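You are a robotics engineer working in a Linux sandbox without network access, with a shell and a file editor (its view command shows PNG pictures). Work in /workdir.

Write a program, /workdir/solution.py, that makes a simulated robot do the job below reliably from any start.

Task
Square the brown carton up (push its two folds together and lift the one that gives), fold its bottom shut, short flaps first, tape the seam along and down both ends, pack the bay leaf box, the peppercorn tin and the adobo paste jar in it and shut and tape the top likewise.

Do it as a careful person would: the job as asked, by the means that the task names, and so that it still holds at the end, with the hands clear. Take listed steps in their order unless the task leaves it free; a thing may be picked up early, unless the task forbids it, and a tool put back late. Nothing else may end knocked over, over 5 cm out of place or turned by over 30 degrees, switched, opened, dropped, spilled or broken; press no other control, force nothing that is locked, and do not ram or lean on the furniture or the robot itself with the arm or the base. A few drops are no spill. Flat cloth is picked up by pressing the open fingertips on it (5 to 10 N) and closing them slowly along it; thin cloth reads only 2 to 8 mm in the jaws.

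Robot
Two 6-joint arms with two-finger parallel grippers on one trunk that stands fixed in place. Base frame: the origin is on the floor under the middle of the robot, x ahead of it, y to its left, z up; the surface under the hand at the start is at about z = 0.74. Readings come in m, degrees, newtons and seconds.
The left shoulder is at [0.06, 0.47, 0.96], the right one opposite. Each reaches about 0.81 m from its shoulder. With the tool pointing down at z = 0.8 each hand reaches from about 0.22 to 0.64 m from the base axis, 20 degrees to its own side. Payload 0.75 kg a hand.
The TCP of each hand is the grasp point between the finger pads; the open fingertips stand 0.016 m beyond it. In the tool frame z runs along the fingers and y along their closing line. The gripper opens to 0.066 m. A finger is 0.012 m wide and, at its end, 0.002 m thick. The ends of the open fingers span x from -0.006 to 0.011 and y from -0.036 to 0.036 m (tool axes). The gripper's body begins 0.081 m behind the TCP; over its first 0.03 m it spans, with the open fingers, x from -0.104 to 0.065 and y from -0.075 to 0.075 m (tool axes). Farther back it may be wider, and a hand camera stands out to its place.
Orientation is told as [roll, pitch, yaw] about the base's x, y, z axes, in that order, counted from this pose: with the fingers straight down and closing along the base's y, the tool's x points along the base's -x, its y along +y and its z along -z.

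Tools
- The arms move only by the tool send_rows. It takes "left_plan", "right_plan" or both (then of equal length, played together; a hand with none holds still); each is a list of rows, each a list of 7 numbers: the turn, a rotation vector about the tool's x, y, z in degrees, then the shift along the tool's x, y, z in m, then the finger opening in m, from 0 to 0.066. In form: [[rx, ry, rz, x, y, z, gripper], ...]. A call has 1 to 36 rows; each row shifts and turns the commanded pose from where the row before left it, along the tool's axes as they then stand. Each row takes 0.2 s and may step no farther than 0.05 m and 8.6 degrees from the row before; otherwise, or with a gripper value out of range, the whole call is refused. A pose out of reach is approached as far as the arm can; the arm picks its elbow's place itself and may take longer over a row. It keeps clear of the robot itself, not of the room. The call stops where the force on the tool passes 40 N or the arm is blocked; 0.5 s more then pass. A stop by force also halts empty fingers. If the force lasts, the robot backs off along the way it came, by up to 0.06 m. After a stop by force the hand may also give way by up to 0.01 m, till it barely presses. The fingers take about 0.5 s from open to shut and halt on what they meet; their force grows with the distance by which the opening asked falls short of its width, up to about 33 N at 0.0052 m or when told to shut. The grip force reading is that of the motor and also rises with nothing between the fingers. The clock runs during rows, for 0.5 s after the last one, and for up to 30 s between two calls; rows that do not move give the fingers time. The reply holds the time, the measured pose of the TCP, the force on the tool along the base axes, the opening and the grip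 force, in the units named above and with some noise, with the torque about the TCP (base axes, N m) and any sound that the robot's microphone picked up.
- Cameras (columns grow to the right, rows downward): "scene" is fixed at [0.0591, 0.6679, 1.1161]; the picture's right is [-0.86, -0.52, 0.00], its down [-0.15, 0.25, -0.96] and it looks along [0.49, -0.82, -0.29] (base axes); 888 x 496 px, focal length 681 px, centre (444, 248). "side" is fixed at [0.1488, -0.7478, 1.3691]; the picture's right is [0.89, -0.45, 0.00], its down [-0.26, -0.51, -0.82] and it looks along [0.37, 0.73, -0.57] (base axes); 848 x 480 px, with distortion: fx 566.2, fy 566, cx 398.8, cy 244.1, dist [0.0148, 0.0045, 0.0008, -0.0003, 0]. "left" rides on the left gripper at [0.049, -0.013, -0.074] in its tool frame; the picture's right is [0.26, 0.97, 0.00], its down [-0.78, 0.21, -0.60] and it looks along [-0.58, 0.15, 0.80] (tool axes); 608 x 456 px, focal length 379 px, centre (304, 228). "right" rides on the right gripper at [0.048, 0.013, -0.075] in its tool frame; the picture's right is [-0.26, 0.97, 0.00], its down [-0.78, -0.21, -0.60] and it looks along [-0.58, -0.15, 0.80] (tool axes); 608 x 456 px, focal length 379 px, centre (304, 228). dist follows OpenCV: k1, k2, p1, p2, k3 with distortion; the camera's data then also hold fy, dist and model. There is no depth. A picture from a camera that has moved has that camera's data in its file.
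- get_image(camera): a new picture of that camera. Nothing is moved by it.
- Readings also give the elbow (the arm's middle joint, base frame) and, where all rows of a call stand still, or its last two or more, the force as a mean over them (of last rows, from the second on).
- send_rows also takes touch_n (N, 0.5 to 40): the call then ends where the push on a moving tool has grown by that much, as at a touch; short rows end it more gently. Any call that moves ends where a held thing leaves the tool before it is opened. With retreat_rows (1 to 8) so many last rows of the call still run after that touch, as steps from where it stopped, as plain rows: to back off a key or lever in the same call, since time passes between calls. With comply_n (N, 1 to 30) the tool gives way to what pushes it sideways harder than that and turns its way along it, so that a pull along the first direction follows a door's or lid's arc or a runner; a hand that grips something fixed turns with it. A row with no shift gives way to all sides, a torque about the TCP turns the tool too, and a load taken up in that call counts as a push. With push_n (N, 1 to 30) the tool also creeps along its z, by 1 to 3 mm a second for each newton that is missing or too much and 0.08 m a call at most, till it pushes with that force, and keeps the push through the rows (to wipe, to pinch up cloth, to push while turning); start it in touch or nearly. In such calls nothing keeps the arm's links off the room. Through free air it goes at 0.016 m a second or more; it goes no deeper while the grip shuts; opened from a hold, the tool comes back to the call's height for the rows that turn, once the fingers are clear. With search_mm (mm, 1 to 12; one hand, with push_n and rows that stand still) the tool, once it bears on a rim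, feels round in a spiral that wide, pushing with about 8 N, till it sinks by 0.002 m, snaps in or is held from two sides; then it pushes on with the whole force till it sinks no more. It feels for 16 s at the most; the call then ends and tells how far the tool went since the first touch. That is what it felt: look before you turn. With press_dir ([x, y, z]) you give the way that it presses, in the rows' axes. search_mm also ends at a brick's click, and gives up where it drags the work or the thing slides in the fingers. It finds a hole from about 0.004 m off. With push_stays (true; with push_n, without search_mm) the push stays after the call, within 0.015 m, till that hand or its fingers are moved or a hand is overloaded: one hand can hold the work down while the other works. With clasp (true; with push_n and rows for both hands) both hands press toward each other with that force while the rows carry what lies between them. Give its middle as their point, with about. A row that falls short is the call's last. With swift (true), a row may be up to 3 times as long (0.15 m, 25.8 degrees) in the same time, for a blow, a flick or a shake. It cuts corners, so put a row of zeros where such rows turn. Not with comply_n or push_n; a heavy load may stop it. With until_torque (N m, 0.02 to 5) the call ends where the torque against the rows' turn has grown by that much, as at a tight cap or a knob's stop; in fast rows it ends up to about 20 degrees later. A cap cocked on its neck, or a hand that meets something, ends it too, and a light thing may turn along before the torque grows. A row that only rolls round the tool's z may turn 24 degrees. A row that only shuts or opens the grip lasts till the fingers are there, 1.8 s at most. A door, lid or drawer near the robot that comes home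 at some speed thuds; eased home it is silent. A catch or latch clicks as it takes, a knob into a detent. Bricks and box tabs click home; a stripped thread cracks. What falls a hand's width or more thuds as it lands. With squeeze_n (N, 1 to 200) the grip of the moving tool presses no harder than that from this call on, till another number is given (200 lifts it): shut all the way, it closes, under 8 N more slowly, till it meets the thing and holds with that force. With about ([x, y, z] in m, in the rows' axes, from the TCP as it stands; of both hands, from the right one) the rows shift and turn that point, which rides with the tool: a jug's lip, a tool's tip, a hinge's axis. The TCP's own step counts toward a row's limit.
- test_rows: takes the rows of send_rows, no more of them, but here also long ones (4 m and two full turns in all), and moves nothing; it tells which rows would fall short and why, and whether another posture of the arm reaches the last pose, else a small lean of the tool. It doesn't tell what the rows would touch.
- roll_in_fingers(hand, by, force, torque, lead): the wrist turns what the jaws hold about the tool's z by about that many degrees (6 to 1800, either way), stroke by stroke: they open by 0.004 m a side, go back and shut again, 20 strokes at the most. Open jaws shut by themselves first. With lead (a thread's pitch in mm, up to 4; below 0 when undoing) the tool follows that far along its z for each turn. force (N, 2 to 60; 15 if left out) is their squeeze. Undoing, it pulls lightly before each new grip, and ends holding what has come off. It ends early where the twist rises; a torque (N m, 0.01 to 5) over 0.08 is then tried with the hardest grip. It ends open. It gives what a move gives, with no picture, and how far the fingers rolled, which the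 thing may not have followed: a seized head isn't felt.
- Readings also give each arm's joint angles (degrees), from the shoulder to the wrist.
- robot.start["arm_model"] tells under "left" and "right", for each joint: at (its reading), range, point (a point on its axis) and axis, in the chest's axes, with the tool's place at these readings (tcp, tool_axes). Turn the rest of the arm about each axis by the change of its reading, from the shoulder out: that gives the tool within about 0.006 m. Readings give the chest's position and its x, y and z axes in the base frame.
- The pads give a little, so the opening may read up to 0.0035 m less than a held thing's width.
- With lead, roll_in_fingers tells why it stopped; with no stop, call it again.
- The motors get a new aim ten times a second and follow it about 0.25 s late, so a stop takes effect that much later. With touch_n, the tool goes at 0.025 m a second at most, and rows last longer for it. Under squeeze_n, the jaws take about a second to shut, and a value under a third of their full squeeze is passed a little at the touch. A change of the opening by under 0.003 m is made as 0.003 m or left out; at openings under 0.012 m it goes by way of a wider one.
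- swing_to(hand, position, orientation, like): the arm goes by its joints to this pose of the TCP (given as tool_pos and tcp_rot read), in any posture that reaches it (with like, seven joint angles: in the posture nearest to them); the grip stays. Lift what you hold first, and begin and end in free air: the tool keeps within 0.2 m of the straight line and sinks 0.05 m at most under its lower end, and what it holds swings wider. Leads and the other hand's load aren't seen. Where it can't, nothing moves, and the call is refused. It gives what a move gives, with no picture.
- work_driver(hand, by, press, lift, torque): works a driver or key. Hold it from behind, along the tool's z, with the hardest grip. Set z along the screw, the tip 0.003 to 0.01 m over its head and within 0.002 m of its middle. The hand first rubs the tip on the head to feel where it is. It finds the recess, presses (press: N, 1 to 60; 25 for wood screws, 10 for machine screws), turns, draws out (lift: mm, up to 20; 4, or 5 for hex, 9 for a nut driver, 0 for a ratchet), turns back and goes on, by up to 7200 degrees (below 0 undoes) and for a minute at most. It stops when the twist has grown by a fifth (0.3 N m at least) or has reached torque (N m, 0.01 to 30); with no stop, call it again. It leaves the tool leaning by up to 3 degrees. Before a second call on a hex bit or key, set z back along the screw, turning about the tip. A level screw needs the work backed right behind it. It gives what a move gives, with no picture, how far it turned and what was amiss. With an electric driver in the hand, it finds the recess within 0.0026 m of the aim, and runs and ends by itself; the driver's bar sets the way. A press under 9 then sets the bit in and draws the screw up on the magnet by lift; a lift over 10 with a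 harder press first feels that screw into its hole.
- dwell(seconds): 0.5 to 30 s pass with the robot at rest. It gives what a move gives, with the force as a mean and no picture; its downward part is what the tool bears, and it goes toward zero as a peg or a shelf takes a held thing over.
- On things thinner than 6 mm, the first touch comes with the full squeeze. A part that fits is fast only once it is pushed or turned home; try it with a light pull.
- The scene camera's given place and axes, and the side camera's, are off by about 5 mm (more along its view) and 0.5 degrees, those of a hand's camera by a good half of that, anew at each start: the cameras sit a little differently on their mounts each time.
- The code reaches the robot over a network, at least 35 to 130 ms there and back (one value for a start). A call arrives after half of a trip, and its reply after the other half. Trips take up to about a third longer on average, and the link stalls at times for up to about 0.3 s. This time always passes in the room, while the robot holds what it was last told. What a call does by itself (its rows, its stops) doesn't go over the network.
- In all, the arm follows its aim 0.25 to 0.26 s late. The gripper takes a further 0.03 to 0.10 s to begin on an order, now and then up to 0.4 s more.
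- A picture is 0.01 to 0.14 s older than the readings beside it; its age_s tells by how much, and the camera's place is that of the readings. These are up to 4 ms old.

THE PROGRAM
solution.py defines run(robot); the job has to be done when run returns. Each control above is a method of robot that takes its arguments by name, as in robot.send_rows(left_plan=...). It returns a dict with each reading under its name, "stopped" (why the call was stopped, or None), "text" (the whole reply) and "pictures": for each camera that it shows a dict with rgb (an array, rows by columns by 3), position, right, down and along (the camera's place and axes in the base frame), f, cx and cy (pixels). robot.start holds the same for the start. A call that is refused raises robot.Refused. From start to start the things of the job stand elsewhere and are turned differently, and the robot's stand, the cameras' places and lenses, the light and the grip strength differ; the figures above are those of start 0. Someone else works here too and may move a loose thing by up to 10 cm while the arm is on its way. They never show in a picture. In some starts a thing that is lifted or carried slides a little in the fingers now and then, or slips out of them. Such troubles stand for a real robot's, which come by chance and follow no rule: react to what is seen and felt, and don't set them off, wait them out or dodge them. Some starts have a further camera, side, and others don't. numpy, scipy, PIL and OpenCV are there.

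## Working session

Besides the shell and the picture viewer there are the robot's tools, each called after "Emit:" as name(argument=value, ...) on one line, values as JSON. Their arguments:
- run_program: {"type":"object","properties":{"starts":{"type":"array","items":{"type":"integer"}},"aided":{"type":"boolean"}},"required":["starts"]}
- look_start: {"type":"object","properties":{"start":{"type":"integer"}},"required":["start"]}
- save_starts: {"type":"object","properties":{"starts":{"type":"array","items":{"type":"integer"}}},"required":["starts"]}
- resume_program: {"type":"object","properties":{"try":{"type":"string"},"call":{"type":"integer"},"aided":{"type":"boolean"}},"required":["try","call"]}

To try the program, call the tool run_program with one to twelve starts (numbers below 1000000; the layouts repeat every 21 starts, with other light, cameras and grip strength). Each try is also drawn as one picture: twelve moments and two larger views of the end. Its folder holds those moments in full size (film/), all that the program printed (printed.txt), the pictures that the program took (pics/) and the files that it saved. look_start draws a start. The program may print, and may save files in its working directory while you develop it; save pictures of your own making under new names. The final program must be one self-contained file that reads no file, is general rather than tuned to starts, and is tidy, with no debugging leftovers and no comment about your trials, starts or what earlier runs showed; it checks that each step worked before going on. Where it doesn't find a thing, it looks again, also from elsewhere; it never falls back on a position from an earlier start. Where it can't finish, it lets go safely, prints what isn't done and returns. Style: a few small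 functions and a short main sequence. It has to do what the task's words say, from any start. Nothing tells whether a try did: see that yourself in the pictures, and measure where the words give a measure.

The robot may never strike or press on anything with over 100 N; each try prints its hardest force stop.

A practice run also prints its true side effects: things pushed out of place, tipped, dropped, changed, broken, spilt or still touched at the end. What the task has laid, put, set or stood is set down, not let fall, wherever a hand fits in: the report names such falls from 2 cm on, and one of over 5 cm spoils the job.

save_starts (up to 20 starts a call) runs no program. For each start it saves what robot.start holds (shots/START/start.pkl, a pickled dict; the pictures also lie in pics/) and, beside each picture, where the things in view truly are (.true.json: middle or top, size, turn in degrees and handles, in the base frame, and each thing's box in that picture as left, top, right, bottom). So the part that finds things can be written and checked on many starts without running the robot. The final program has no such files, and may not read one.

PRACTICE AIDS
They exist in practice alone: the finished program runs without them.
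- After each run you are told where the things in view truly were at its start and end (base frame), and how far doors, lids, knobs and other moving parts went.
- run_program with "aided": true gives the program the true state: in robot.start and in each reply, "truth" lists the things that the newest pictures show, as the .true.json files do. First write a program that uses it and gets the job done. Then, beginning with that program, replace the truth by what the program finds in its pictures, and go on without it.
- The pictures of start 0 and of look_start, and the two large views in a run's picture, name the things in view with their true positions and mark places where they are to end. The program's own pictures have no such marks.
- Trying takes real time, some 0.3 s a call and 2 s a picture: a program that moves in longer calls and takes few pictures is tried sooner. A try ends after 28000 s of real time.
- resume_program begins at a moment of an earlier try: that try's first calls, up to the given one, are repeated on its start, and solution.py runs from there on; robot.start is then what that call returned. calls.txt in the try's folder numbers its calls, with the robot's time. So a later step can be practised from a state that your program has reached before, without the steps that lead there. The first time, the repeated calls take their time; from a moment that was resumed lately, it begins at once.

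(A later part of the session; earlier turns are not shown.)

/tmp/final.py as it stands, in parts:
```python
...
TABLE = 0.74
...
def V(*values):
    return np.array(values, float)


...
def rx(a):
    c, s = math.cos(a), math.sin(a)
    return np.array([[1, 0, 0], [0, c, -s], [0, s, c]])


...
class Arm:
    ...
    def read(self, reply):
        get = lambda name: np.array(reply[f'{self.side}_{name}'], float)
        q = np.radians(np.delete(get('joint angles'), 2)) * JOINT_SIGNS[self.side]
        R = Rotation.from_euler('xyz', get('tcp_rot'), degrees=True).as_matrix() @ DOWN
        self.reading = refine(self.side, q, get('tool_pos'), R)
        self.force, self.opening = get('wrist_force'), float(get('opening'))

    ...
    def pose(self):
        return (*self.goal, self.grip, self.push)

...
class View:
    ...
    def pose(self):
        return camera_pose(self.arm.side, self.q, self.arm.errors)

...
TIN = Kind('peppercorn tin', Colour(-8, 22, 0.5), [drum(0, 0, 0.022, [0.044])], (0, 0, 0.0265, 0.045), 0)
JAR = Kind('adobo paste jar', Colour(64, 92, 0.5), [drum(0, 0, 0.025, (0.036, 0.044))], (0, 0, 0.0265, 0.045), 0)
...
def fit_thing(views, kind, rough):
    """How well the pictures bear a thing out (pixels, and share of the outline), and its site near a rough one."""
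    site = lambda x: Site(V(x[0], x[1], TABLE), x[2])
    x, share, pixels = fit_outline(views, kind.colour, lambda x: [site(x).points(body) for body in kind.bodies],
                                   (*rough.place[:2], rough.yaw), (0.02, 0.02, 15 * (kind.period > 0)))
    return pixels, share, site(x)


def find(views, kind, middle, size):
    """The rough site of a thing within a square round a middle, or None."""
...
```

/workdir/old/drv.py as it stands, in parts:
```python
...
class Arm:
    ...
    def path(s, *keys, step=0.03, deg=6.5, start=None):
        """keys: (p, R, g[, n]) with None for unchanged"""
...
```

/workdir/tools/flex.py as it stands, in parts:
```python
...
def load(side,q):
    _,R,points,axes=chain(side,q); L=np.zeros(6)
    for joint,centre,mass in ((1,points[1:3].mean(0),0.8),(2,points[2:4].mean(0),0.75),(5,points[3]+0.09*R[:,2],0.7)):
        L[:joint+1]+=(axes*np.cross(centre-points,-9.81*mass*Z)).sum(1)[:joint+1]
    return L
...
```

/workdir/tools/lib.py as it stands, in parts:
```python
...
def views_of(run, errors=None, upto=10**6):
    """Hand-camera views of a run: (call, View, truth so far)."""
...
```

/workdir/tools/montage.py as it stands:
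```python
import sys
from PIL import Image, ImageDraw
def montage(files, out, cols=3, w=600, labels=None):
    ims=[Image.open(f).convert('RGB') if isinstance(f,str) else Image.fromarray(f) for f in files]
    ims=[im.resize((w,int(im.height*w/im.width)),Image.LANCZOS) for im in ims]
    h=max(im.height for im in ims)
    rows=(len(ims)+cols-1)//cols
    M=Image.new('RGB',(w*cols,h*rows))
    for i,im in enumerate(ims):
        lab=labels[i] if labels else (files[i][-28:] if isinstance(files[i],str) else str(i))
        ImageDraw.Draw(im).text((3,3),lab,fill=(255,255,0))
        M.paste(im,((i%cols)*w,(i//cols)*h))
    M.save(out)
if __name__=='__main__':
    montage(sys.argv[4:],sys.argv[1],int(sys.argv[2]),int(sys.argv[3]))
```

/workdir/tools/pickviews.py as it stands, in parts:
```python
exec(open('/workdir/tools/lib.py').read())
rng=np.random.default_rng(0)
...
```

```bash
cd /workdir && sed -n 1,113p src/d_things.py
```

```text
# ---------------------------------------------------------------- finding things

END, SIDE_WALL = 0.1135, 0.0785                  # from the carton's middle to the outside of its walls
MIDDLE = {'lying': 0.0785, 'inverted': 0.126, 'upright': 0.054}    # height of its middle over the table
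RIM = 0.051                                      # from its middle to the creases of the flaps

# Hues from and to and least strength, against the table's tint; the pixels of print that are bridged.
Colour = namedtuple('Colour', 'low high least bridge', defaults=[0])
CARD = Colour(35, 85, 0.17)

# bodies: the parts that have the colour; hull: half length, half width, rounding and height; period: of its yaw
Kind = namedtuple('Kind', 'name colour bodies hull period')
BAY = Kind('bay leaf box', Colour(115, 165, 0.07, 6), [block((-0.045, 0.045), (-0.025, 0.025), [0.04])],
           (0.045, 0.025, 0, 0.04), 180)
TIN = Kind('peppercorn tin', Colour(-8, 22, 0.5), [drum(0, 0, 0.022, [0.044])], (0, 0, 0.0265, 0.045), 0)
JAR = Kind('adobo paste jar', Colour(64, 92, 0.5), [drum(0, 0, 0.025, (0.036, 0.044))], (0, 0, 0.0265, 0.045), 0)
TRAY = Kind('tray', Colour(-25, 22, 0.16), [block((-0.085, 0.085), (-0.13, 0.13), (0, 0.013))],
            (0.07, 0.115, 0.015, 0.014), 180)
GUN = Kind('tape gun', Colour(-8, 76, 0.55),
           [drum(0.036, 0.01, 0.054, (0.005, 0.053)), block((-0.153, -0.026), (-0.028, -0.007), (0.014, 0.044))],
           (0.124, 0.033, 0.03, 0.06), 360)
FLAT = Kind('flat carton', CARD, [block((-0.184, 0.184), (-0.125, 0.125), (0.001, 0.01))],
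            (0.185, 0.127, 0, 0.013), 180)
BOX = Kind('carton', CARD, None, (END, SIDE_WALL, 0.005, 0.185), 180)


def tipped(kind, bodies, up, forward, size):
    """A thing that stands on edge, its underside to its right; size is its half length, half width and height."""
    bodies = [body @ frame(up, forward) for body in bodies]
    foot = V(*bodies[0].mean(0)[:2], np.vstack(bodies)[:, 2].min())
    return kind._replace(bodies=[body - foot for body in bodies], hull=(*size[:2], 0, size[2]))


BAY_BLOCK = block((-0.045, 0.045), (-0.025, 0.025), (0, 0.036))
GUN_PARTS = [*GUN.bodies, drum(0.141, -0.05, 0.013, (0.005, 0.053))]
GUN_UPSIDE_DOWN = GUN._replace(bodies=[          # its plate hides most of the roll
    np.array([point for point in drum(0.036, -0.01, 0.054, (0.005, 0.053)) if point[1] < -0.023]),
    block((-0.153, -0.044), (0.007, 0.028), (0.014, 0.044))])
# How a thing may look after a fall. The bay leaf box shows its colour on its sides only in good light.
LIES = {BAY.name: [BAY, BAY._replace(bodies=[BAY_BLOCK]), tipped(BAY, [BAY_BLOCK], -Y, X, (0.045, 0.018, 0.05)),
                   tipped(BAY, [BAY_BLOCK], X, Y, (0.025, 0.018, 0.09))],
        GUN.name: [GUN._replace(bodies=GUN_PARTS), GUN_UPSIDE_DOWN,
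                   *[tipped(GUN, GUN_PARTS, heading(up), forward, (0.15, 0.025, 0.1))
                     for up, forward in ((-68, X), (-140, X), (83, -X))]]}


def fit_thing(views, kind, rough):
    """How well the pictures bear a thing out (pixels, and share of the outline), and its site near a rough one."""
    site = lambda x: Site(V(x[0], x[1], TABLE), x[2])
    x, share, pixels = fit_outline(views, kind.colour, lambda x: [site(x).points(body) for body in kind.bodies],
                                   (*rough.place[:2], rough.yaw), (0.02, 0.02, 15 * (kind.period > 0)))
    told(kind, site(x), f'share {share:.2f} views {len(views)} h {kind.hull[3]} px {pixels:.0f}')
    return pixels, share, site(x)


def find(views, kind, middle, size):
    """The rough site of a thing within a square round a middle, or None."""
    height = TABLE + min(0.07, kind.bodies[0][:, 2].max())
    plans, grids = zip(*[view.from_above(view.marks(kind.colour), height, middle, size, 0.004) for view in views])
    plan = sum(plans) / np.maximum(1, sum(np.abs(plan) for plan in plans))
    score, rough = best_match(plan, grids[0], kind.bodies, range(-180, kind.period - 179, 10), 0.012)
    say('      found', kind.name, '%.2f' % score) if score < 0.45 else None
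    return rough if score > 0.2 else None


def search(rig, arm, lies, near):
    """How a thing lies, and its site: seen twice from above its last site, or else from higher up and round about."""
    views, length = [], lies[0].hull[0]
    for du, dv, height in ((0, 0, 0), (0, 0, 0), (0, 0, 0.1),
                           (0, 0.12, 0.1), (0, -0.12, 0.1), (-0.12, 0, 0.1), (0.12, 0, 0.1)):
        spot = np.clip(near.place + V(du, dv, 0.03), V(0.28, -0.8, 0), V(0.68, 0.45, 1))
        away = bearing(spot - SHOULDER[arm.side])
        eye = spot + Z * (0.29 + height + min(length, 0.08)) - 0.08 * heading(away + 55 * (-1) ** len(views))
        views = [*views[-1:], view_from(rig, arm, eye, spot, away)]
        fits = [(*fit_thing(views, lie, rough), lie) for lie in lies
                if len(views) > 1 and (rough := find(views, lie, spot, 0.16 + length))]
        pixels, share, site, lie = max(fits, key=lambda fit: fit[0] * fit[1], default=(0, 0, None, None))
        if share > 0.35 and (pixels > 1000 or lie is TIN or lie is JAR):      # a lid may glare in one picture
            return lie, site
    raise Trouble(f'the {lies[0].name} was not found')


def look_for(rig, arm, kind, near):
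    return search(rig, arm, [kind], near)[1]


def hover_over(rig, arm, kind, site, pose):
    """Brings the hand to a pose over a thing, and sees from there that the thing is still where it was."""
    rig.one(arm, arm.line(pose))
    _, share, seen = fit_thing([rig.look(arm)], kind, site)
    if share > 0.15 and seen.near(site, 0.015, 10):
        return seen
    if rig.doubted and site.near(rig.doubted, 0.006, 360):      # a second look found it there, so glare hides it
        return site
    rig.doubted = site
    raise Trouble(f'the {kind.name} has moved')


def lower_round(rig, arm, *poses):
    """Lowers the open fingers round a thing; they must not land on anything."""
    rig.one(arm, arm.line(*poses, step=0.008))
    say('      miss', (arm.miss() * 1000).round())
    if arm.miss()[2] < -0.009:
        raise Trouble('a finger has landed on something')
    rig.settle(arm)


# Angles of the left, right, near and far flap.
STANDING, SHORT_IN, NEAR_IN = (0, 0, 0, 0), (66, 66, 0, 0), (87, 87, 45, 0)
AJAR, SHUT = (87, 87, 50, 50), (90, 90, 90, 90)
```

```bash
cd /workdir && cat src/c_see.py; python3 - <<'EOF'
import pickle,glob,os
d='/workdir/runs/096_start524'
log=pickle.load(open(d+'/log.pkl','rb'))
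ims=[e for e in log if e['name']=='get_image']
files=sorted(glob.glob(d+'/pics/*.png'),key=lambda f:int(os.path.basename(f).split('_')[0]))[-len(ims):]
print([(e['call'],os.path.basename(f)) for e,f in zip(ims,files) if 449<e['call']<480])
print(ims[0].keys())
EOF
```

```text
# ---------------------------------------------------------------- pictures

def mount(side):
    """Place and axes (right, down, along) of a hand camera in the tool's frame."""
    s = 1 if side == 'left' else -1
    return V(0.0484, -0.0126 * s, -0.0741), frame(V(-0.5775, 0.153 * s, 0.802), V(0.2565 * s, 0.9665, 0))


def camera_pose(side, q, errors):
    p, R = forward(side, q + errors[:6])
    place, axes = mount(side)
    return p + R @ (place + errors[6:9]), R @ spin(errors[9:]) @ axes


def looking(side, eye, spot, roll):
    """A pose that puts the camera at eye, or as near as the arm reaches, with spot in the free part of the picture."""
    place, axes = mount(side)
    for share, rolled in itertools.product(np.arange(0, 0.6, 0.06), (0, 40, -40, 80, -80)):
        point = eye + (SHOULDER[side] - eye) * V(share, share, 0)
        along = unit(spot - point)
        R = frame(along, np.cross(heading(roll + rolled), along)) @ rx(math.radians(-8)) @ axes.T
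        p = point - R @ place
        if np.linalg.norm(p - R[:, 2] * HAND - SHOULDER[side]) < 0.572 and inverse(side, p, R) is not None:
            break
    return p, R, OPEN


def finger_points(opening):
    """Points on the hull of each finger, in the tool's frame."""
    sections = [block((-0.002 - 0.02 * t, 0.007 + 0.026 * t), opening / 2 + V(0.003 * t, 0.002 + 0.022 * t), [z])
                for t, z in ((0, 0.016), (0.25, 0.003), (0.5, -0.01), (1, -0.036), (1, -0.06))]
    finger = np.vstack(sections)
    return finger, finger * V(1, -1, 1)


def disc(radius):
    return cv2.getStructuringElement(cv2.MORPH_ELLIPSE, (2 * radius + 1,) * 2)


def sample(image, pixels, outside=0):
    return map_coordinates(image, [pixels[..., 1], pixels[..., 0]], order=1, cval=outside)


class View:
    """A picture from a hand camera."""

    def __init__(self, arm, picture):
        self.arm = arm
        self.focal, self.centre = picture['f'], V(picture['cx'], picture['cy']) - 0.5
        place, axes = mount(arm.side)
        R = np.column_stack([picture['right'], picture['down'], picture['along']]) @ axes.T
        self.q = refine(arm.side, arm.reading, picture['position'] - R @ place, R)
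        self.rgb = cv2.GaussianBlur(picture['rgb'].astype(np.float32), (0, 0), 0.7)
        self.hidden = np.ones(self.rgb.shape[:2], np.float32)
        self.hidden[3:-3, 3:-3] = 0
        for corners in finger_points(arm.opening):
            hull = cv2.convexHull(self.pixels(corners, (place, axes)).astype(np.int32))
            cv2.fillConvexPoly(self.hidden, hull, 1)
            cv2.polylines(self.hidden, [hull], True, 1, 34)

    @property
    def pose(self):
        return camera_pose(self.arm.side, self.q, self.arm.errors)

    def pixels(self, points, pose=None):
        place, axes = pose or self.pose
        seen = (points - place) @ axes
        return seen[..., :2] / np.maximum(seen[..., 2:], 0.005) * self.focal + self.centre

    def tint(self, blur=1.0):
        """Log ratios of red to green and of green to blue: colour whatever the brightness."""
        return -np.diff(np.log(cv2.GaussianBlur(self.rgb, (0, 0), blur) + 2), axis=2)

    def commonest(self, low, high):
        """The commonest tint within a range."""
        tints = self.tint(1.5)[(self.hidden == 0) & (self.rgb.mean(2) > 45)]
        bins = [np.arange(a, b, 0.01) for a, b in zip(low, high)]
        counts = cv2.GaussianBlur(np.histogram2d(*tints.T, bins)[0], (0, 0), 1.5, borderType=cv2.BORDER_CONSTANT)
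        return V(*low) + 0.01 * (V(*np.unravel_index(counts.argmax(), counts.shape)) + 0.5)

    def likeness(self, tint, spread):
        """From 0 to 1: how near each pixel comes to a tint."""
        return np.exp(-(((self.tint() - tint) / spread) ** 2).sum(2) / 2).astype(np.float32) * (self.rgb.max(2) > 22)

    def marks(self, colour):
        """From -1 to 1: whether each pixel has a colour; 0 where it is hidden or dark."""
        low, high, least, bridge = colour
        tint = self.tint() - self.arm.grey
        hue, strength = np.degrees(np.arctan2(tint[..., 1], tint[..., 0])), np.linalg.norm(tint, axis=2)
        marks = np.where((hue > low) & (hue < high), np.clip(3 * (strength / least - 1), -1, 1), -1)
        marks = cv2.morphologyEx(marks.astype(np.float32), cv2.MORPH_CLOSE, disc(bridge))
        return marks * (1 - self.hidden) * np.clip(self.rgb.max(2) / 20 - 1, 0, 1)

    def cover(self, bodies, pose):
        """The pixels that convex bodies, each given by its corners, would cover."""
        mask = np.zeros(self.hidden.shape, np.uint8)
        for corners in bodies:
            cv2.fillConvexPoly(mask, cv2.convexHull((self.pixels(corners, pose) * 16).astype(np.int32)), 1, shift=4)
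        return mask

    def from_above(self, image, height, middle, size, cell):
        """image laid out on a level plane (rows along x, columns along y), zero where it is hidden."""
        steps = np.arange(-size, size + cell / 2, cell)
        grid = np.stack(np.broadcast_arrays(middle[0] + steps[:, None], middle[1] + steps, height), -1)
        return sample(image * (1 - self.hidden), self.pixels(grid)).astype(np.float32), grid


def best_match(plan, grid, bodies, yaws, rim):
    """Score and site at which convex bodies, with a rim of something else round them, best match a plan view."""
    cell = grid[1, 0, 0] - grid[0, 0, 0]
    half = round((np.linalg.norm(np.vstack(bodies)[:, :2], axis=1).max() + rim) / cell)
    best = (-np.inf, None)
    for yaw in yaws:
        shape = np.zeros((2 * half + 1,) * 2, np.float32)
        for body in bodies:
            cells = Site(NONE, yaw).points(body)[:, 1::-1] / cell + half
            cv2.fillConvexPoly(shape, cv2.convexHull((cells * 16).astype(np.int32)), 1, shift=4)
        kernel = 2 * shape - cv2.dilate(shape, disc(round(rim / cell)))
        scores = cv2.filter2D(plan, -1, kernel, borderType=cv2.BORDER_CONSTANT) / np.abs(kernel).sum()
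        at = np.unravel_index(scores.argmax(), scores.shape)
        if scores[at] > best[0]:
            best = (scores[at], Site(V(*grid[at][:2], TABLE), yaw))
    return best


def find_edges(view, image, pixels, normals, reach, least):
    """Along each normal, the pixel where image drops most, and whether the drop is clear."""
    steps = np.arange(-reach, reach + 0.01, 0.25 if reach < 5 else 0.5)
    line = pixels[:, None] + normals[:, None] * steps[:, None]
    drop = sample(image, line - normals[:, None]) - sample(image, line + normals[:, None])
    drop[sample(view.hidden, line, 1) > 0] = 0
    at = drop.argmax(1)
    return line[np.arange(len(line)), at], (drop.max(1) > least) & (at > 0) & (at < len(steps) - 1)


def climb(score, x, steps):
    """Pattern search for the x with the highest score."""
    best = score(x)
    for size in (1, 0.5, 0.25, 0.12):
        for _ in range(15):
            before = x
            for step in np.diag(steps * size)[steps != 0]:
                for trial in (x + step, x - step):
                    if (value := score(trial)) > best:
                        x, best = trial, value
                        break
            if x is before:
                break
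    return x


def outline(view, bodies):
    """Points on the outline of convex bodies, as a mix of their corners; and the outward direction at each."""
    corners, mixes, normals, first = view.pixels(np.vstack(bodies)), [], [], 0
    for body in bodies:
        hull = first + cv2.convexHull(corners[first:first + len(body)].astype(np.float32), returnPoints=False).ravel()
        first += len(body)
        for a, b in zip(hull, np.roll(hull, -1)):
            side = corners[b] - corners[a]
            count = round(np.linalg.norm(side) / 5)
            for share in (np.arange(count) + 0.5) / max(count, 1):
                mixes.append(np.bincount([a, b], [1 - share, share], len(corners)))
                normals.append(unit(side[::-1] * V(1, -1)))
    mixes, normals = np.reshape(mixes, (-1, len(corners))), np.reshape(normals, (-1, 2))
    outer = sample(view.cover(bodies, view.pose), mixes @ corners + 2 * normals) == 0
    keep = outer & (sample(view.hidden, mixes @ corners, 1) == 0)
    return mixes[keep], normals[keep]


def fit_outline(views, colour, bodies, guess, doubt):
    """Numbers (x, y, yaw, ...) for which bodies() has the outline of a colour.

    Also returns the share of the outline that is seen there, and by how many pixels the colour prevails within it.
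    """
    marks, poses = [view.marks(colour) for view in views], [view.pose for view in views]
    x, doubt = V(*guess), V(*doubt)

    def overlap(x):
        parts = bodies(x)
        return sum(cv2.sumElems(cv2.copyTo(image, view.cover(parts, pose)))[0]
                   for view, pose, image in zip(views, poses, marks))

    def misses(x):
        corners = np.vstack(bodies(x))
        return np.concatenate([((mixes @ view.pixels(corners, pose) - found) * normals).sum(1)
                               for view, pose, (mixes, found, normals) in zip(views, poses, edges)])

    x = climb(overlap, x, doubt / 2 * ((np.arange(len(x)) < 3) | (doubt > 10)))
    for reach in (14, 8, 4, 3):
        edges, count = [], 0
        for view, image in zip(views, marks):
            mixes, normals = outline(view, bodies(x))
            found, clear = find_edges(view, image, mixes @ view.pixels(np.vstack(bodies(x))), normals, reach, 0.4)
            edges.append((mixes[clear], found[clear], normals[clear]))
            count += len(mixes)
        scaled = least_squares(lambda y: np.r_[misses(guess + y * doubt), 3 * y], (x - guess) / (doubt + 1e-9),
                               loss='soft_l1' if reach > 5 else 'cauchy', f_scale=1.5, xtol=1e-3, ftol=1e-4).x
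        x = guess + scaled * doubt
    return x, (np.abs(misses(x)) < 2.5).sum() / max(count, 20), overlap(x)


# ---------------------------------------------------------------- the flat carton, and calibration on it

LONG, WIDE, FLAP, BOARD = 0.22, 0.15, 0.076, 0.0035
CARD_SPREAD = V(0.05, 0.07)


def flat_outline():
    """Points on the flat carton's upper edges, and the outward direction at each.

    The frame stands on the table under the middle of the front wall, x toward the right fold.
    """
    edges = [((-0.11, 0.046), (-0.11, -0.046)), ((0.26, -0.046), (0.26, 0.046))]
    for left, right, end in ((-0.107, 0.037, 0.123), (0.043, 0.257, 0.127)):
        corners = [(right, 0.052), (right, end), (left, end), (left, 0.052)]
        for a, b in zip(corners, corners[1:]):
            edges += [(a, b), ((b[0], -b[1]), (a[0], -a[1]))]
    points, outward = [], []
    for a, b in np.array(edges):
        n = int(np.linalg.norm(b - a) / 0.006)
        for t in (np.arange(n) + 0.5) / n:
            x, y = a + (b - a) * t
            points.append((x, y, min(0.0125, 0.0081 + 0.035 * (x + 0.11))))
            outward.append(unit(np.cross(np.r_[b - a, 0], Z)))
    return np.array(points), np.array(outward)


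def spot_flat(view):
    """The flat carton's rough site in a picture, or None."""
    card = view.likeness(view.commonest((0.17, 0.3), (0.5, 0.62)), CARD_SPREAD)
    plan, grid = view.from_above(2 * card - 1, TABLE + 0.01, V(0.45, -0.15), 0.5, 0.005)
    score, middle = best_match(plan, grid, [block((-0.183, 0.183), (-0.123, 0.123), [0])], range(-180, 0, 3), 0.03)
    return middle.moved(u=-0.075) if score > 0.25 else None


def locate_camera(view):
    """The camera's pose in the flat carton's frame and the covariance of that, or None."""
    rough = spot_flat(view)
    if rough is None:
        return None
    B, (place, axes) = rough.axes, view.pose
    pose = lambda x: (B.T @ (place - rough.place) + x[:3], spin(x[3:]) @ B.T @ axes)
    points, outward = flat_outline()
    slot = (np.abs(points[:, 0] - 0.04) < 0.004) & (np.abs(outward[:, 0]) > 0.5)
    warmth, x = view.rgb[..., 0] - view.rgb[..., 2], np.zeros(6)
    for reach in (28, 15, 8, 4, 2.5, 2.5):
        pixels = view.pixels(points, pose(x))
        along = view.pixels(points + 0.001 * np.cross(Z, outward), pose(x)) - pixels
        normals = along[:, ::-1] * V(-1, 1) / np.linalg.norm(along, axis=1)[:, None]
        found, clear = find_edges(view, warmth, pixels, normals, reach, 8)
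        clear &= ~slot | (reach < 10)
        miss = lambda x: ((view.pixels(points[clear], pose(x)) - found[clear]) * normals[clear]).sum(1)
        fit = least_squares(lambda x: np.r_[miss(x), x[:3] / 0.02, x[3:] / 0.06], x,
                            loss='cauchy', f_scale=max(0.5, reach / 6))
        x = fit.x
    return (*pose(x), np.linalg.inv(fit.jac.T @ fit.jac)) if (np.abs(miss(x)) < 0.8).sum() > 70 else None


ERROR_SIZES = np.r_[np.radians([1.5, 0.5, 0.5, 3, 2, 3]), [0.003] * 3, np.radians([0.3] * 3)]


def adjust(sightings, rough):
    """Errors of both arms and the carton's site that explain all sightings, and each one's misfit."""
    weights = [np.linalg.cholesky(np.linalg.inv(0.5 * spread + np.diag([4e-4] * 3 + [1.2e-3] * 3) ** 2)).T
               for _, (_, _, spread) in sightings]

    def unpack(x):
        errors = {'left': x[:12] * ERROR_SIZES, 'right': x[12:24] * ERROR_SIZES}
        return errors, rough.moved(0.05 * x[24], 0.05 * x[25], 0, 10 * x[26])

    def misfits(x):
        errors, flat = unpack(x)
        for (view, (eye, axes, _)), weight in zip(sightings, weights):
            p, R = camera_pose(view.arm.side, view.q, errors[view.arm.side])
            yield weight @ np.r_[(p - flat.place) @ flat.axes - eye, rotvec(flat.axes.T @ R @ axes.T)]

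    x = least_squares(lambda x: np.concatenate([*misfits(x), x]), np.zeros(27), loss='soft_l1', f_scale=2).x
    return *unpack(x), np.array([np.linalg.norm(m) for m in misfits(x)])


[(452, '502_right.png'), (454, '504_right.png'), (457, '507_right.png'), (459, '509_right.png'), (462, '512_right.png'), (464, '514_right.png'), (467, '518_right.png'), (469, '520_right.png'), (472, '523_right.png'), (474, '525_right.png'), (477, '528_left.png'), (478, '529_right.png')]
dict_keys(['call', 'name', 'kw', 'arms', 'rep'])
```

```bash
cd /workdir && P=runs/096_start524/pics; python3 tools/montage.py /tmp/m.png 2 608 $P/502_right.png $P/504_right.png $P/507_right.png $P/509_right.png; cat tools/lib.py | head -80
```

```text
import sys, pickle, json, glob, time
sys.path.insert(0,'/workdir/tools')
for _f in sorted(glob.glob('/workdir/src/[a-x]_*.py')): exec(compile(open(_f).read(),_f,'exec'))
np.set_printoptions(precision=4, suppress=True, linewidth=170)
from montage import montage
def layout(s):
    T={}
    for f in glob.glob(f'/workdir/shots/{s}/pics/*.true.json'):
        for t in json.load(open(f))['things']: T[t['name'].replace('brown carton ','')]=t
    i=T['inside']; B=turn(Z,i['yaw']); c=V(*i['top'][:2],TABLE)+B@V(0,0.0447,0)
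    return T,c,i['yaw']
def rectify(view,o,ea,eb,ra,rb,res,grid=0.01,gamma=0.7):
    a=np.arange(ra[0],ra[1],res); b=np.arange(rb[1],rb[0],-res); A,B=np.meshgrid(a,b)
    u=view.pixels(o+A[...,None]*ea+B[...,None]*eb).astype(np.float32)
    im=cv2.remap(view.rgb,u[...,0],u[...,1],cv2.INTER_CUBIC); im=(255*(np.clip(im,0,255)/255.)**gamma).astype(np.uint8)
    if grid:
        ov=im.copy()
        for k in range(int(np.ceil(ra[0]/grid)),int(ra[1]/grid)+1):
            x=int(round((k*grid-ra[0])/res)); cv2.line(ov,(x,0),(x,len(b)),(0,255,255) if k%5==0 else (0,90,255),1)
        for k in range(int(np.ceil(rb[0]/grid)),int(rb[1]/grid)+1):
            y=int(round((rb[1]-k*grid)/res)); cv2.line(ov,(0,y),(len(a),y),(0,255,255) if k%5==0 else (0,90,255),1)
        im=cv2.addWeighted(im,0.7,ov,0.3,0)
        for k in range(int(np.ceil(ra[0]/grid/5)),int(ra[1]/grid/5)+1): cv2.putText(im,str(int(round(k*5000*grid))),(int((k*5*grid-ra[0])/res),12),0,0.45,(255,255,0))
        for k in range(int(np.ceil(rb[0]/grid/5)),int(rb[1]/grid/5)+1): cv2.putText(im,str(int(round(k*5000*grid))),(0,int((rb[1]-k*5*grid)/res)),0,0.45,(255,255,0))
    return im
def loadpic(f):
    p=json.load(open(f.replace('.png','.json'))); p={k:np.array(v) if isinstance(v,list) else v for k,v in p.items()}; p['rgb']=cv2.imread(f)[...,::-1].copy(); return p
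class FakeArm:
    def __init__(s,side,pic,errors,opening=OPEN,near=None):
        s.side=side; s.errors=errors; s.opening=opening; place,axes=mount(side)
        R=np.column_stack([pic['right'],pic['down'],pic['along']])@axes.T; U,_,W=np.linalg.svd(R); R=U@W
        s.reading=near if near is not None else inverse(side,pic['position']-R@place,R)
def views_of(run, errors=None, upto=10**6):
    """Hand-camera views of a run: (call, View, truth so far)."""
    d=glob.glob(f'/workdir/runs/{run}')[0]; log=pickle.load(open(d+'/log.pkl','rb')); fs=[f for f in sorted(glob.glob(d+'/pics/*.png'),key=lambda f:int(f.split('/')[-1].split('_')[0])) if '/000_' not in f]
    n=sum(e['name']=='get_image' for e in log); fs=fs[len(fs)-n:]; k=0; T={}; out=[]
    if errors is None and glob.glob(d+'/ck_*.pkl'): errors={s:a['errors'] for s,a in pickle.load(open(glob.glob(d+'/ck_*.pkl')[0],'rb'))['arms'].items()}
    for e in log:
        for t in e['rep'].get('truth',[]): T[t['name'].replace('brown carton ','')]=dict(t,call=e['call'])
        if e['name']=='get_image':
            side=e['kw']['camera']; f=fs[k]; k+=1
            if side not in('left','right') or e['call']>upto: continue
            assert side in f,(f,side)
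            A=Arm.__new__(Arm); A.__dict__.update(e['arms'][side]); A.errors=errors[side] if errors else A.errors
            v=View(A,loadpic(f)); v.file=f; out.append((e['call'],v,dict(T)))
    return out
say=told=show=lambda *a,**k:None; FITS=[]
```

View /tmp/m.png

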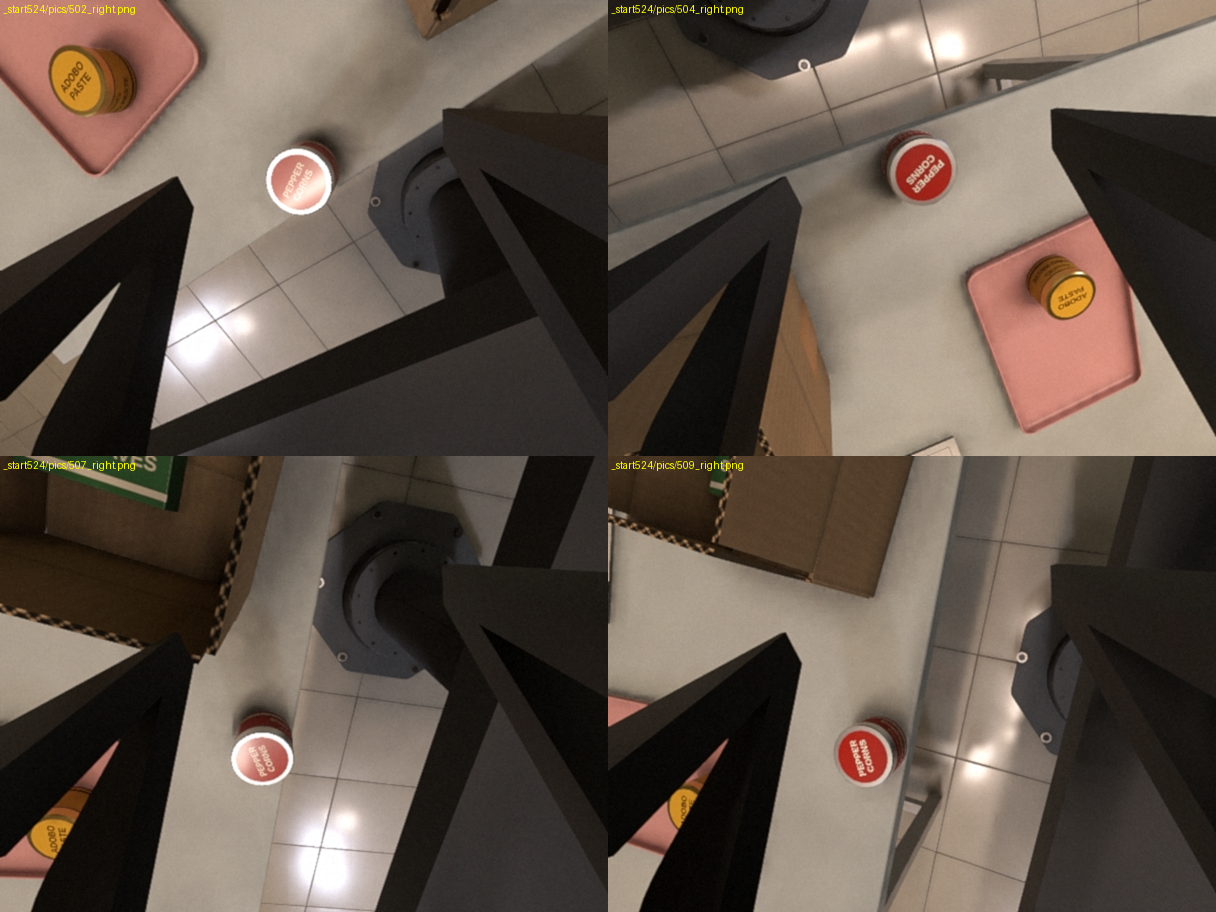

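```bash
cd /workdir && cat > tools/glare.py <<'EOF'
# glare.py RUNS : old and new choice of the tin's and jar's place on stored pairs of views
import sys; exec(open('/workdir/tools/lib.py').read())
def aim(v):
    p,R=v.pose; d=(R@rx(math.radians(8)))[:,2]; return p+d*(TABLE+0.03-p[2])/d[2]
out=[]
for d in sorted(sum([glob.glob(f'/workdir/runs/{r}_*') for r in sys.argv[2:]],[])):
    try: vs=views_of(d.split('/')[-1])
    except Exception as e: print(d,'skip',repr(e)[:60]); continue
    for (c0,a,_),(c1,b,T) in zip(vs,vs[1:]):
        if a.arm.side!=b.arm.side or c1-c0>4 or not hasattr(a.arm,'grey') or a.arm.grey is None: continue
        spot=aim(b)
        if np.linalg.norm(aim(a)-spot)>0.02 or b.pose[0][2]<1.0: continue
        for kind in (TIN,JAR):
            t=T.get(kind.name)
            if not t or t['call']<c0: continue
            true=V(*(t.get('middle') or t['top']))
            if np.linalg.norm((true-spot)[:2])>0.13 or true[2]>0.7655 and true[1]<-0.08: continue
            res=[]
            for views in ([a,b],[a],[b]):
                rough=find(views,kind,spot,0.16)
                if rough:
                    px,share,site=fit_thing(views,kind,rough); res.append((px,share,np.linalg.norm((site.place-true)[:2])))
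                else: res.append((0,0,9))
            out.append((d[-12:],c1,kind.name[:3],np.linalg.norm((true-spot)[:2]),res))
pickle.dump(out,open(sys.argv[1],'wb')); print(len(out))
EOF
(python3 tools/glare.py /tmp/g0.pkl 096 089 087 085 & python3 tools/glare.py /tmp/g1.pkl 095 088 086 084; wait) 2>&1 | tail -12
python3 - <<'EOF'
import pickle, numpy as np
o=pickle.load(open('/tmp/g0.pkl','rb'))+pickle.load(open('/tmp/g1.pkl','rb'))
print(len(o))
def tally(name,choose):
    ok=bad=none=0; errs=[]
    for e in o:
        r=choose(e[4])
        if r is None: none+=1
        elif r[2]<0.025: ok+=1; errs.append(r[2])
        else: bad+=1; print('   ',name,e[:3],'%.2f'%e[3],[(int(a),round(b,2),round(c,3)) for a,b,c in e[4]])
    print(name,'ok',ok,'bad',bad,'none',none,'mean err %.4f'%np.mean(errs))
tally('old',lambda r:r[0] if r[0][1]>0.35 else None)
for lim in (0,300,500,1000):
    def new(r):
        b=max(r,key=lambda f:f[0]*f[1]); return b if b[1]>0.35 and b[0]>lim else None
    tally(f'new{lim}',new)
EOF
```

```text
Traceback (most recent call last):
  File "/workdir/tools/glare.py", line 16, in <module>
    true=V(*(t.get('middle') or t['top']))
                                ~^^^^^^^
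KeyError: 'top'
Traceback (most recent call last):
  File "/workdir/tools/glare.py", line 16, in <module>
    true=V(*(t.get('middle') or t['top']))
                                ~^^^^^^^
KeyError: 'top'Traceback (most recent call last):
  File "<stdin>", line 2, in <module>
FileNotFoundError: [Errno 2] No such file or directory: '/tmp/g0.pkl'
```

```bash
cd /workdir && grep -n "def told" -A22 dev/h2.py | cut -c1-200; python3 - <<'EOF'
import pickle
log=pickle.load(open('/workdir/runs/096_start524/log.pkl','rb'))
for e in log:
    for t in e['rep'].get('truth',[]):
        if 'tin' in t['name']: print(t); raise SystemExit
EOF
```

```text
29:def told(kind, site, text):
30-    T = SPY.truth; out = ['      saw', kind.name, site.place[:2], '%.1f' % site.yaw]
31-    if kind is BOX and 'left wall' in T and 'right wall' in T:
32-        a, b = V(*T['left wall']['centre']), V(*T['right wall']['centre']); t = dict(centre=(a + b) / 2, yaw=bearing(b - a), call=min(T['left wall']['call'], T['right wall']['call']))
33-        text += ' w %.1f' % T['left wall']['now'] + ' | ' + ' | '.join(FITS); FITS.clear()
34-    else: t = T.get(NAMES.get(kind.name, kind.name))
35-    if t:
36-        c = V(*t['centre']) + (heading(t['yaw']) * 0.075 if kind is FLAT else 0)
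37-        out += ['err', ((site.place - c)[:2] * 1000).round().astype(int), '%.1f' % ((site.yaw - t['yaw'] + 90) % 180 - 90) if kind.period else '', 'old' if t['call'] < SPY.n - 4 else '']
38-    say(*out, text)
39-def peek(arm): SPY.rig.look(arm)
40-def show(tag='', thing=None):
41-    T = SPY.truth; g = lambda n: T.get(n, {}).get('now'); c = T.get('brown carton', {}); r = SPY.rig
42-    f = lambda v: '/'.join('-' if x is None else f'{x:.0f}' for x in v)
43-    out = [f"[{SPY.n}] {tag} t={SPY.rep['t']:.0f}"] + [f"{a.side[0]}:e{f((a.at[0] - a.goal[0]) * 1000)} F{f(a.force)} o{a.opening * 1000:.0f}" + (f' J{f(np.degrees(a.reading - a.target))}' if np.ab
44-    if T: out += ['w', g('left wall'), 'b', f([g(n + ' bottom flap') for n in ('left', 'right', 'front', 'back')]), 't', f([g(n + ' top flap') for n in ('left', 'right', 'front', 'back')]), f(V(*c.
45-    t = T.get('red tape gun' if thing == 1 else thing.name) if thing else None
46-    if t:
47-        arm = min(r.arms, key=lambda a: np.linalg.norm(a.at[0] - t['centre'])); p, R = arm.at
48-        out += ['|', f(V(*t['centre']) * 1000), f([t['yaw'], t['tilt']]), 'in hand', f(R.T @ (V(*t['centre']) - p) * 1000), 'old' if t['call'] != SPY.n else '']
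49-    say(*out)
50-NAMES_OF_STEPS = 'survey plan square upend b_tape1 b_spin b_tape2 back stand pack1 pack2 pack3 t_tape1 t_spin t_tape2 gun'.split()
51-real_run, real_insist, RealRig = run, Job.insist, Rig
{'name': 'peppercorn tin', 'centre': [0.566, 0.176, 0.764], 'size': [0.053, 0.053, 0.041], 'yaw': -86.0, 'tilt': 0, 'foot_top_z': [0.744, 0.785]}
```

```bash
cd /workdir && sed -i "s/true=V(\*(t.get('middle') or t\['top'\]))/true=V(*t['centre'])/" tools/glare.py
(python3 tools/glare.py /tmp/g0.pkl 096 089 087 085 & python3 tools/glare.py /tmp/g1.pkl 095 088 086 084; wait) 2>&1 | tail -12
cat > /tmp/tal.py <<'EOF'
import pickle, numpy as np
o=pickle.load(open('/tmp/g0.pkl','rb'))+pickle.load(open('/tmp/g1.pkl','rb'))
print(len(o))
def tally(name,choose):
    ok=bad=none=0; errs=[]
    for e in o:
        r=choose(e[4])
        if r is None: none+=1
        elif r[2]<0.025: ok+=1; errs.append(r[2])
        else:
            bad+=1
            if bad<9: print('   ',name,e[:3],'%.2f'%e[3],[(int(a),round(float(b),2),round(float(c),3)) for a,b,c in e[4]])
    print(name,'ok',ok,'bad',bad,'none',none,'mean err %.4f'%np.mean(errs))
tally('old',lambda r:r[0] if r[0][1]>0.35 else None)
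for lim in (0,500):
    def new(r):
        b=max(r,key=lambda f:f[0]*f[1]); return b if b[1]>0.35 and b[0]>lim else None
    tally(f'new{lim}',new)
EOF
python3 /tmp/tal.py
```

```text
/workdir/runs/086_start474 skip FileNotFoundError(2, 'No such file or directory')
355
/workdir/runs/087_start474 skip FileNotFoundError(2, 'No such file or directory')
516
871
    old ('085_start476', 432, 'pep') 0.01 [(-400, 0.46, 0.109), (-370, 0.29, 0.125), (1268, 1.0, 0.002)]
    old ('096_start524', 464, 'pep') 0.02 [(-217, 0.7, 0.104), (-27, 0.1, 0.103), (1150, 1.0, 0.01)]
    old ('096_start524', 474, 'pep') 0.02 [(-90, 0.45, 0.109), (-30, 0.25, 0.107), (1136, 1.0, 0.011)]
    old ('096_start524', 488, 'pep') 0.02 [(-160, 0.55, 0.106), (-33, 0.25, 0.106), (1170, 1.0, 0.01)]
    old ('096_start524', 498, 'pep') 0.02 [(-155, 0.6, 0.105), (-18, 0.0, 0.11), (1135, 1.0, 0.01)]
    old ('096_start524', 508, 'pep') 0.02 [(-244, 0.55, 0.106), (-19, 0.1, 0.104), (1168, 1.0, 0.01)]
    old ('096_start527', 463, 'pep') 0.00 [(-69, 0.45, 0.103), (-15, 0.05, 0.102), (1365, 1.0, 0.0)]
    old ('095_start521', 466, 'pep') 0.01 [(-154, 0.5, 0.115), (-1075, 0.55, 0.02), (1082, 1.0, 0.005)]
old ok 829 bad 9 none 33 mean err 0.0042
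    new0 ('095_start521', 471, 'pep') 0.12 [(-2, 0.0, 0.222), (176, 0.5, 0.026), (-18, 0.1, 0.22)]
new0 ok 859 bad 1 none 11 mean err 0.0042
new500 ok 850 bad 0 none 21 mean err 0.0042
```

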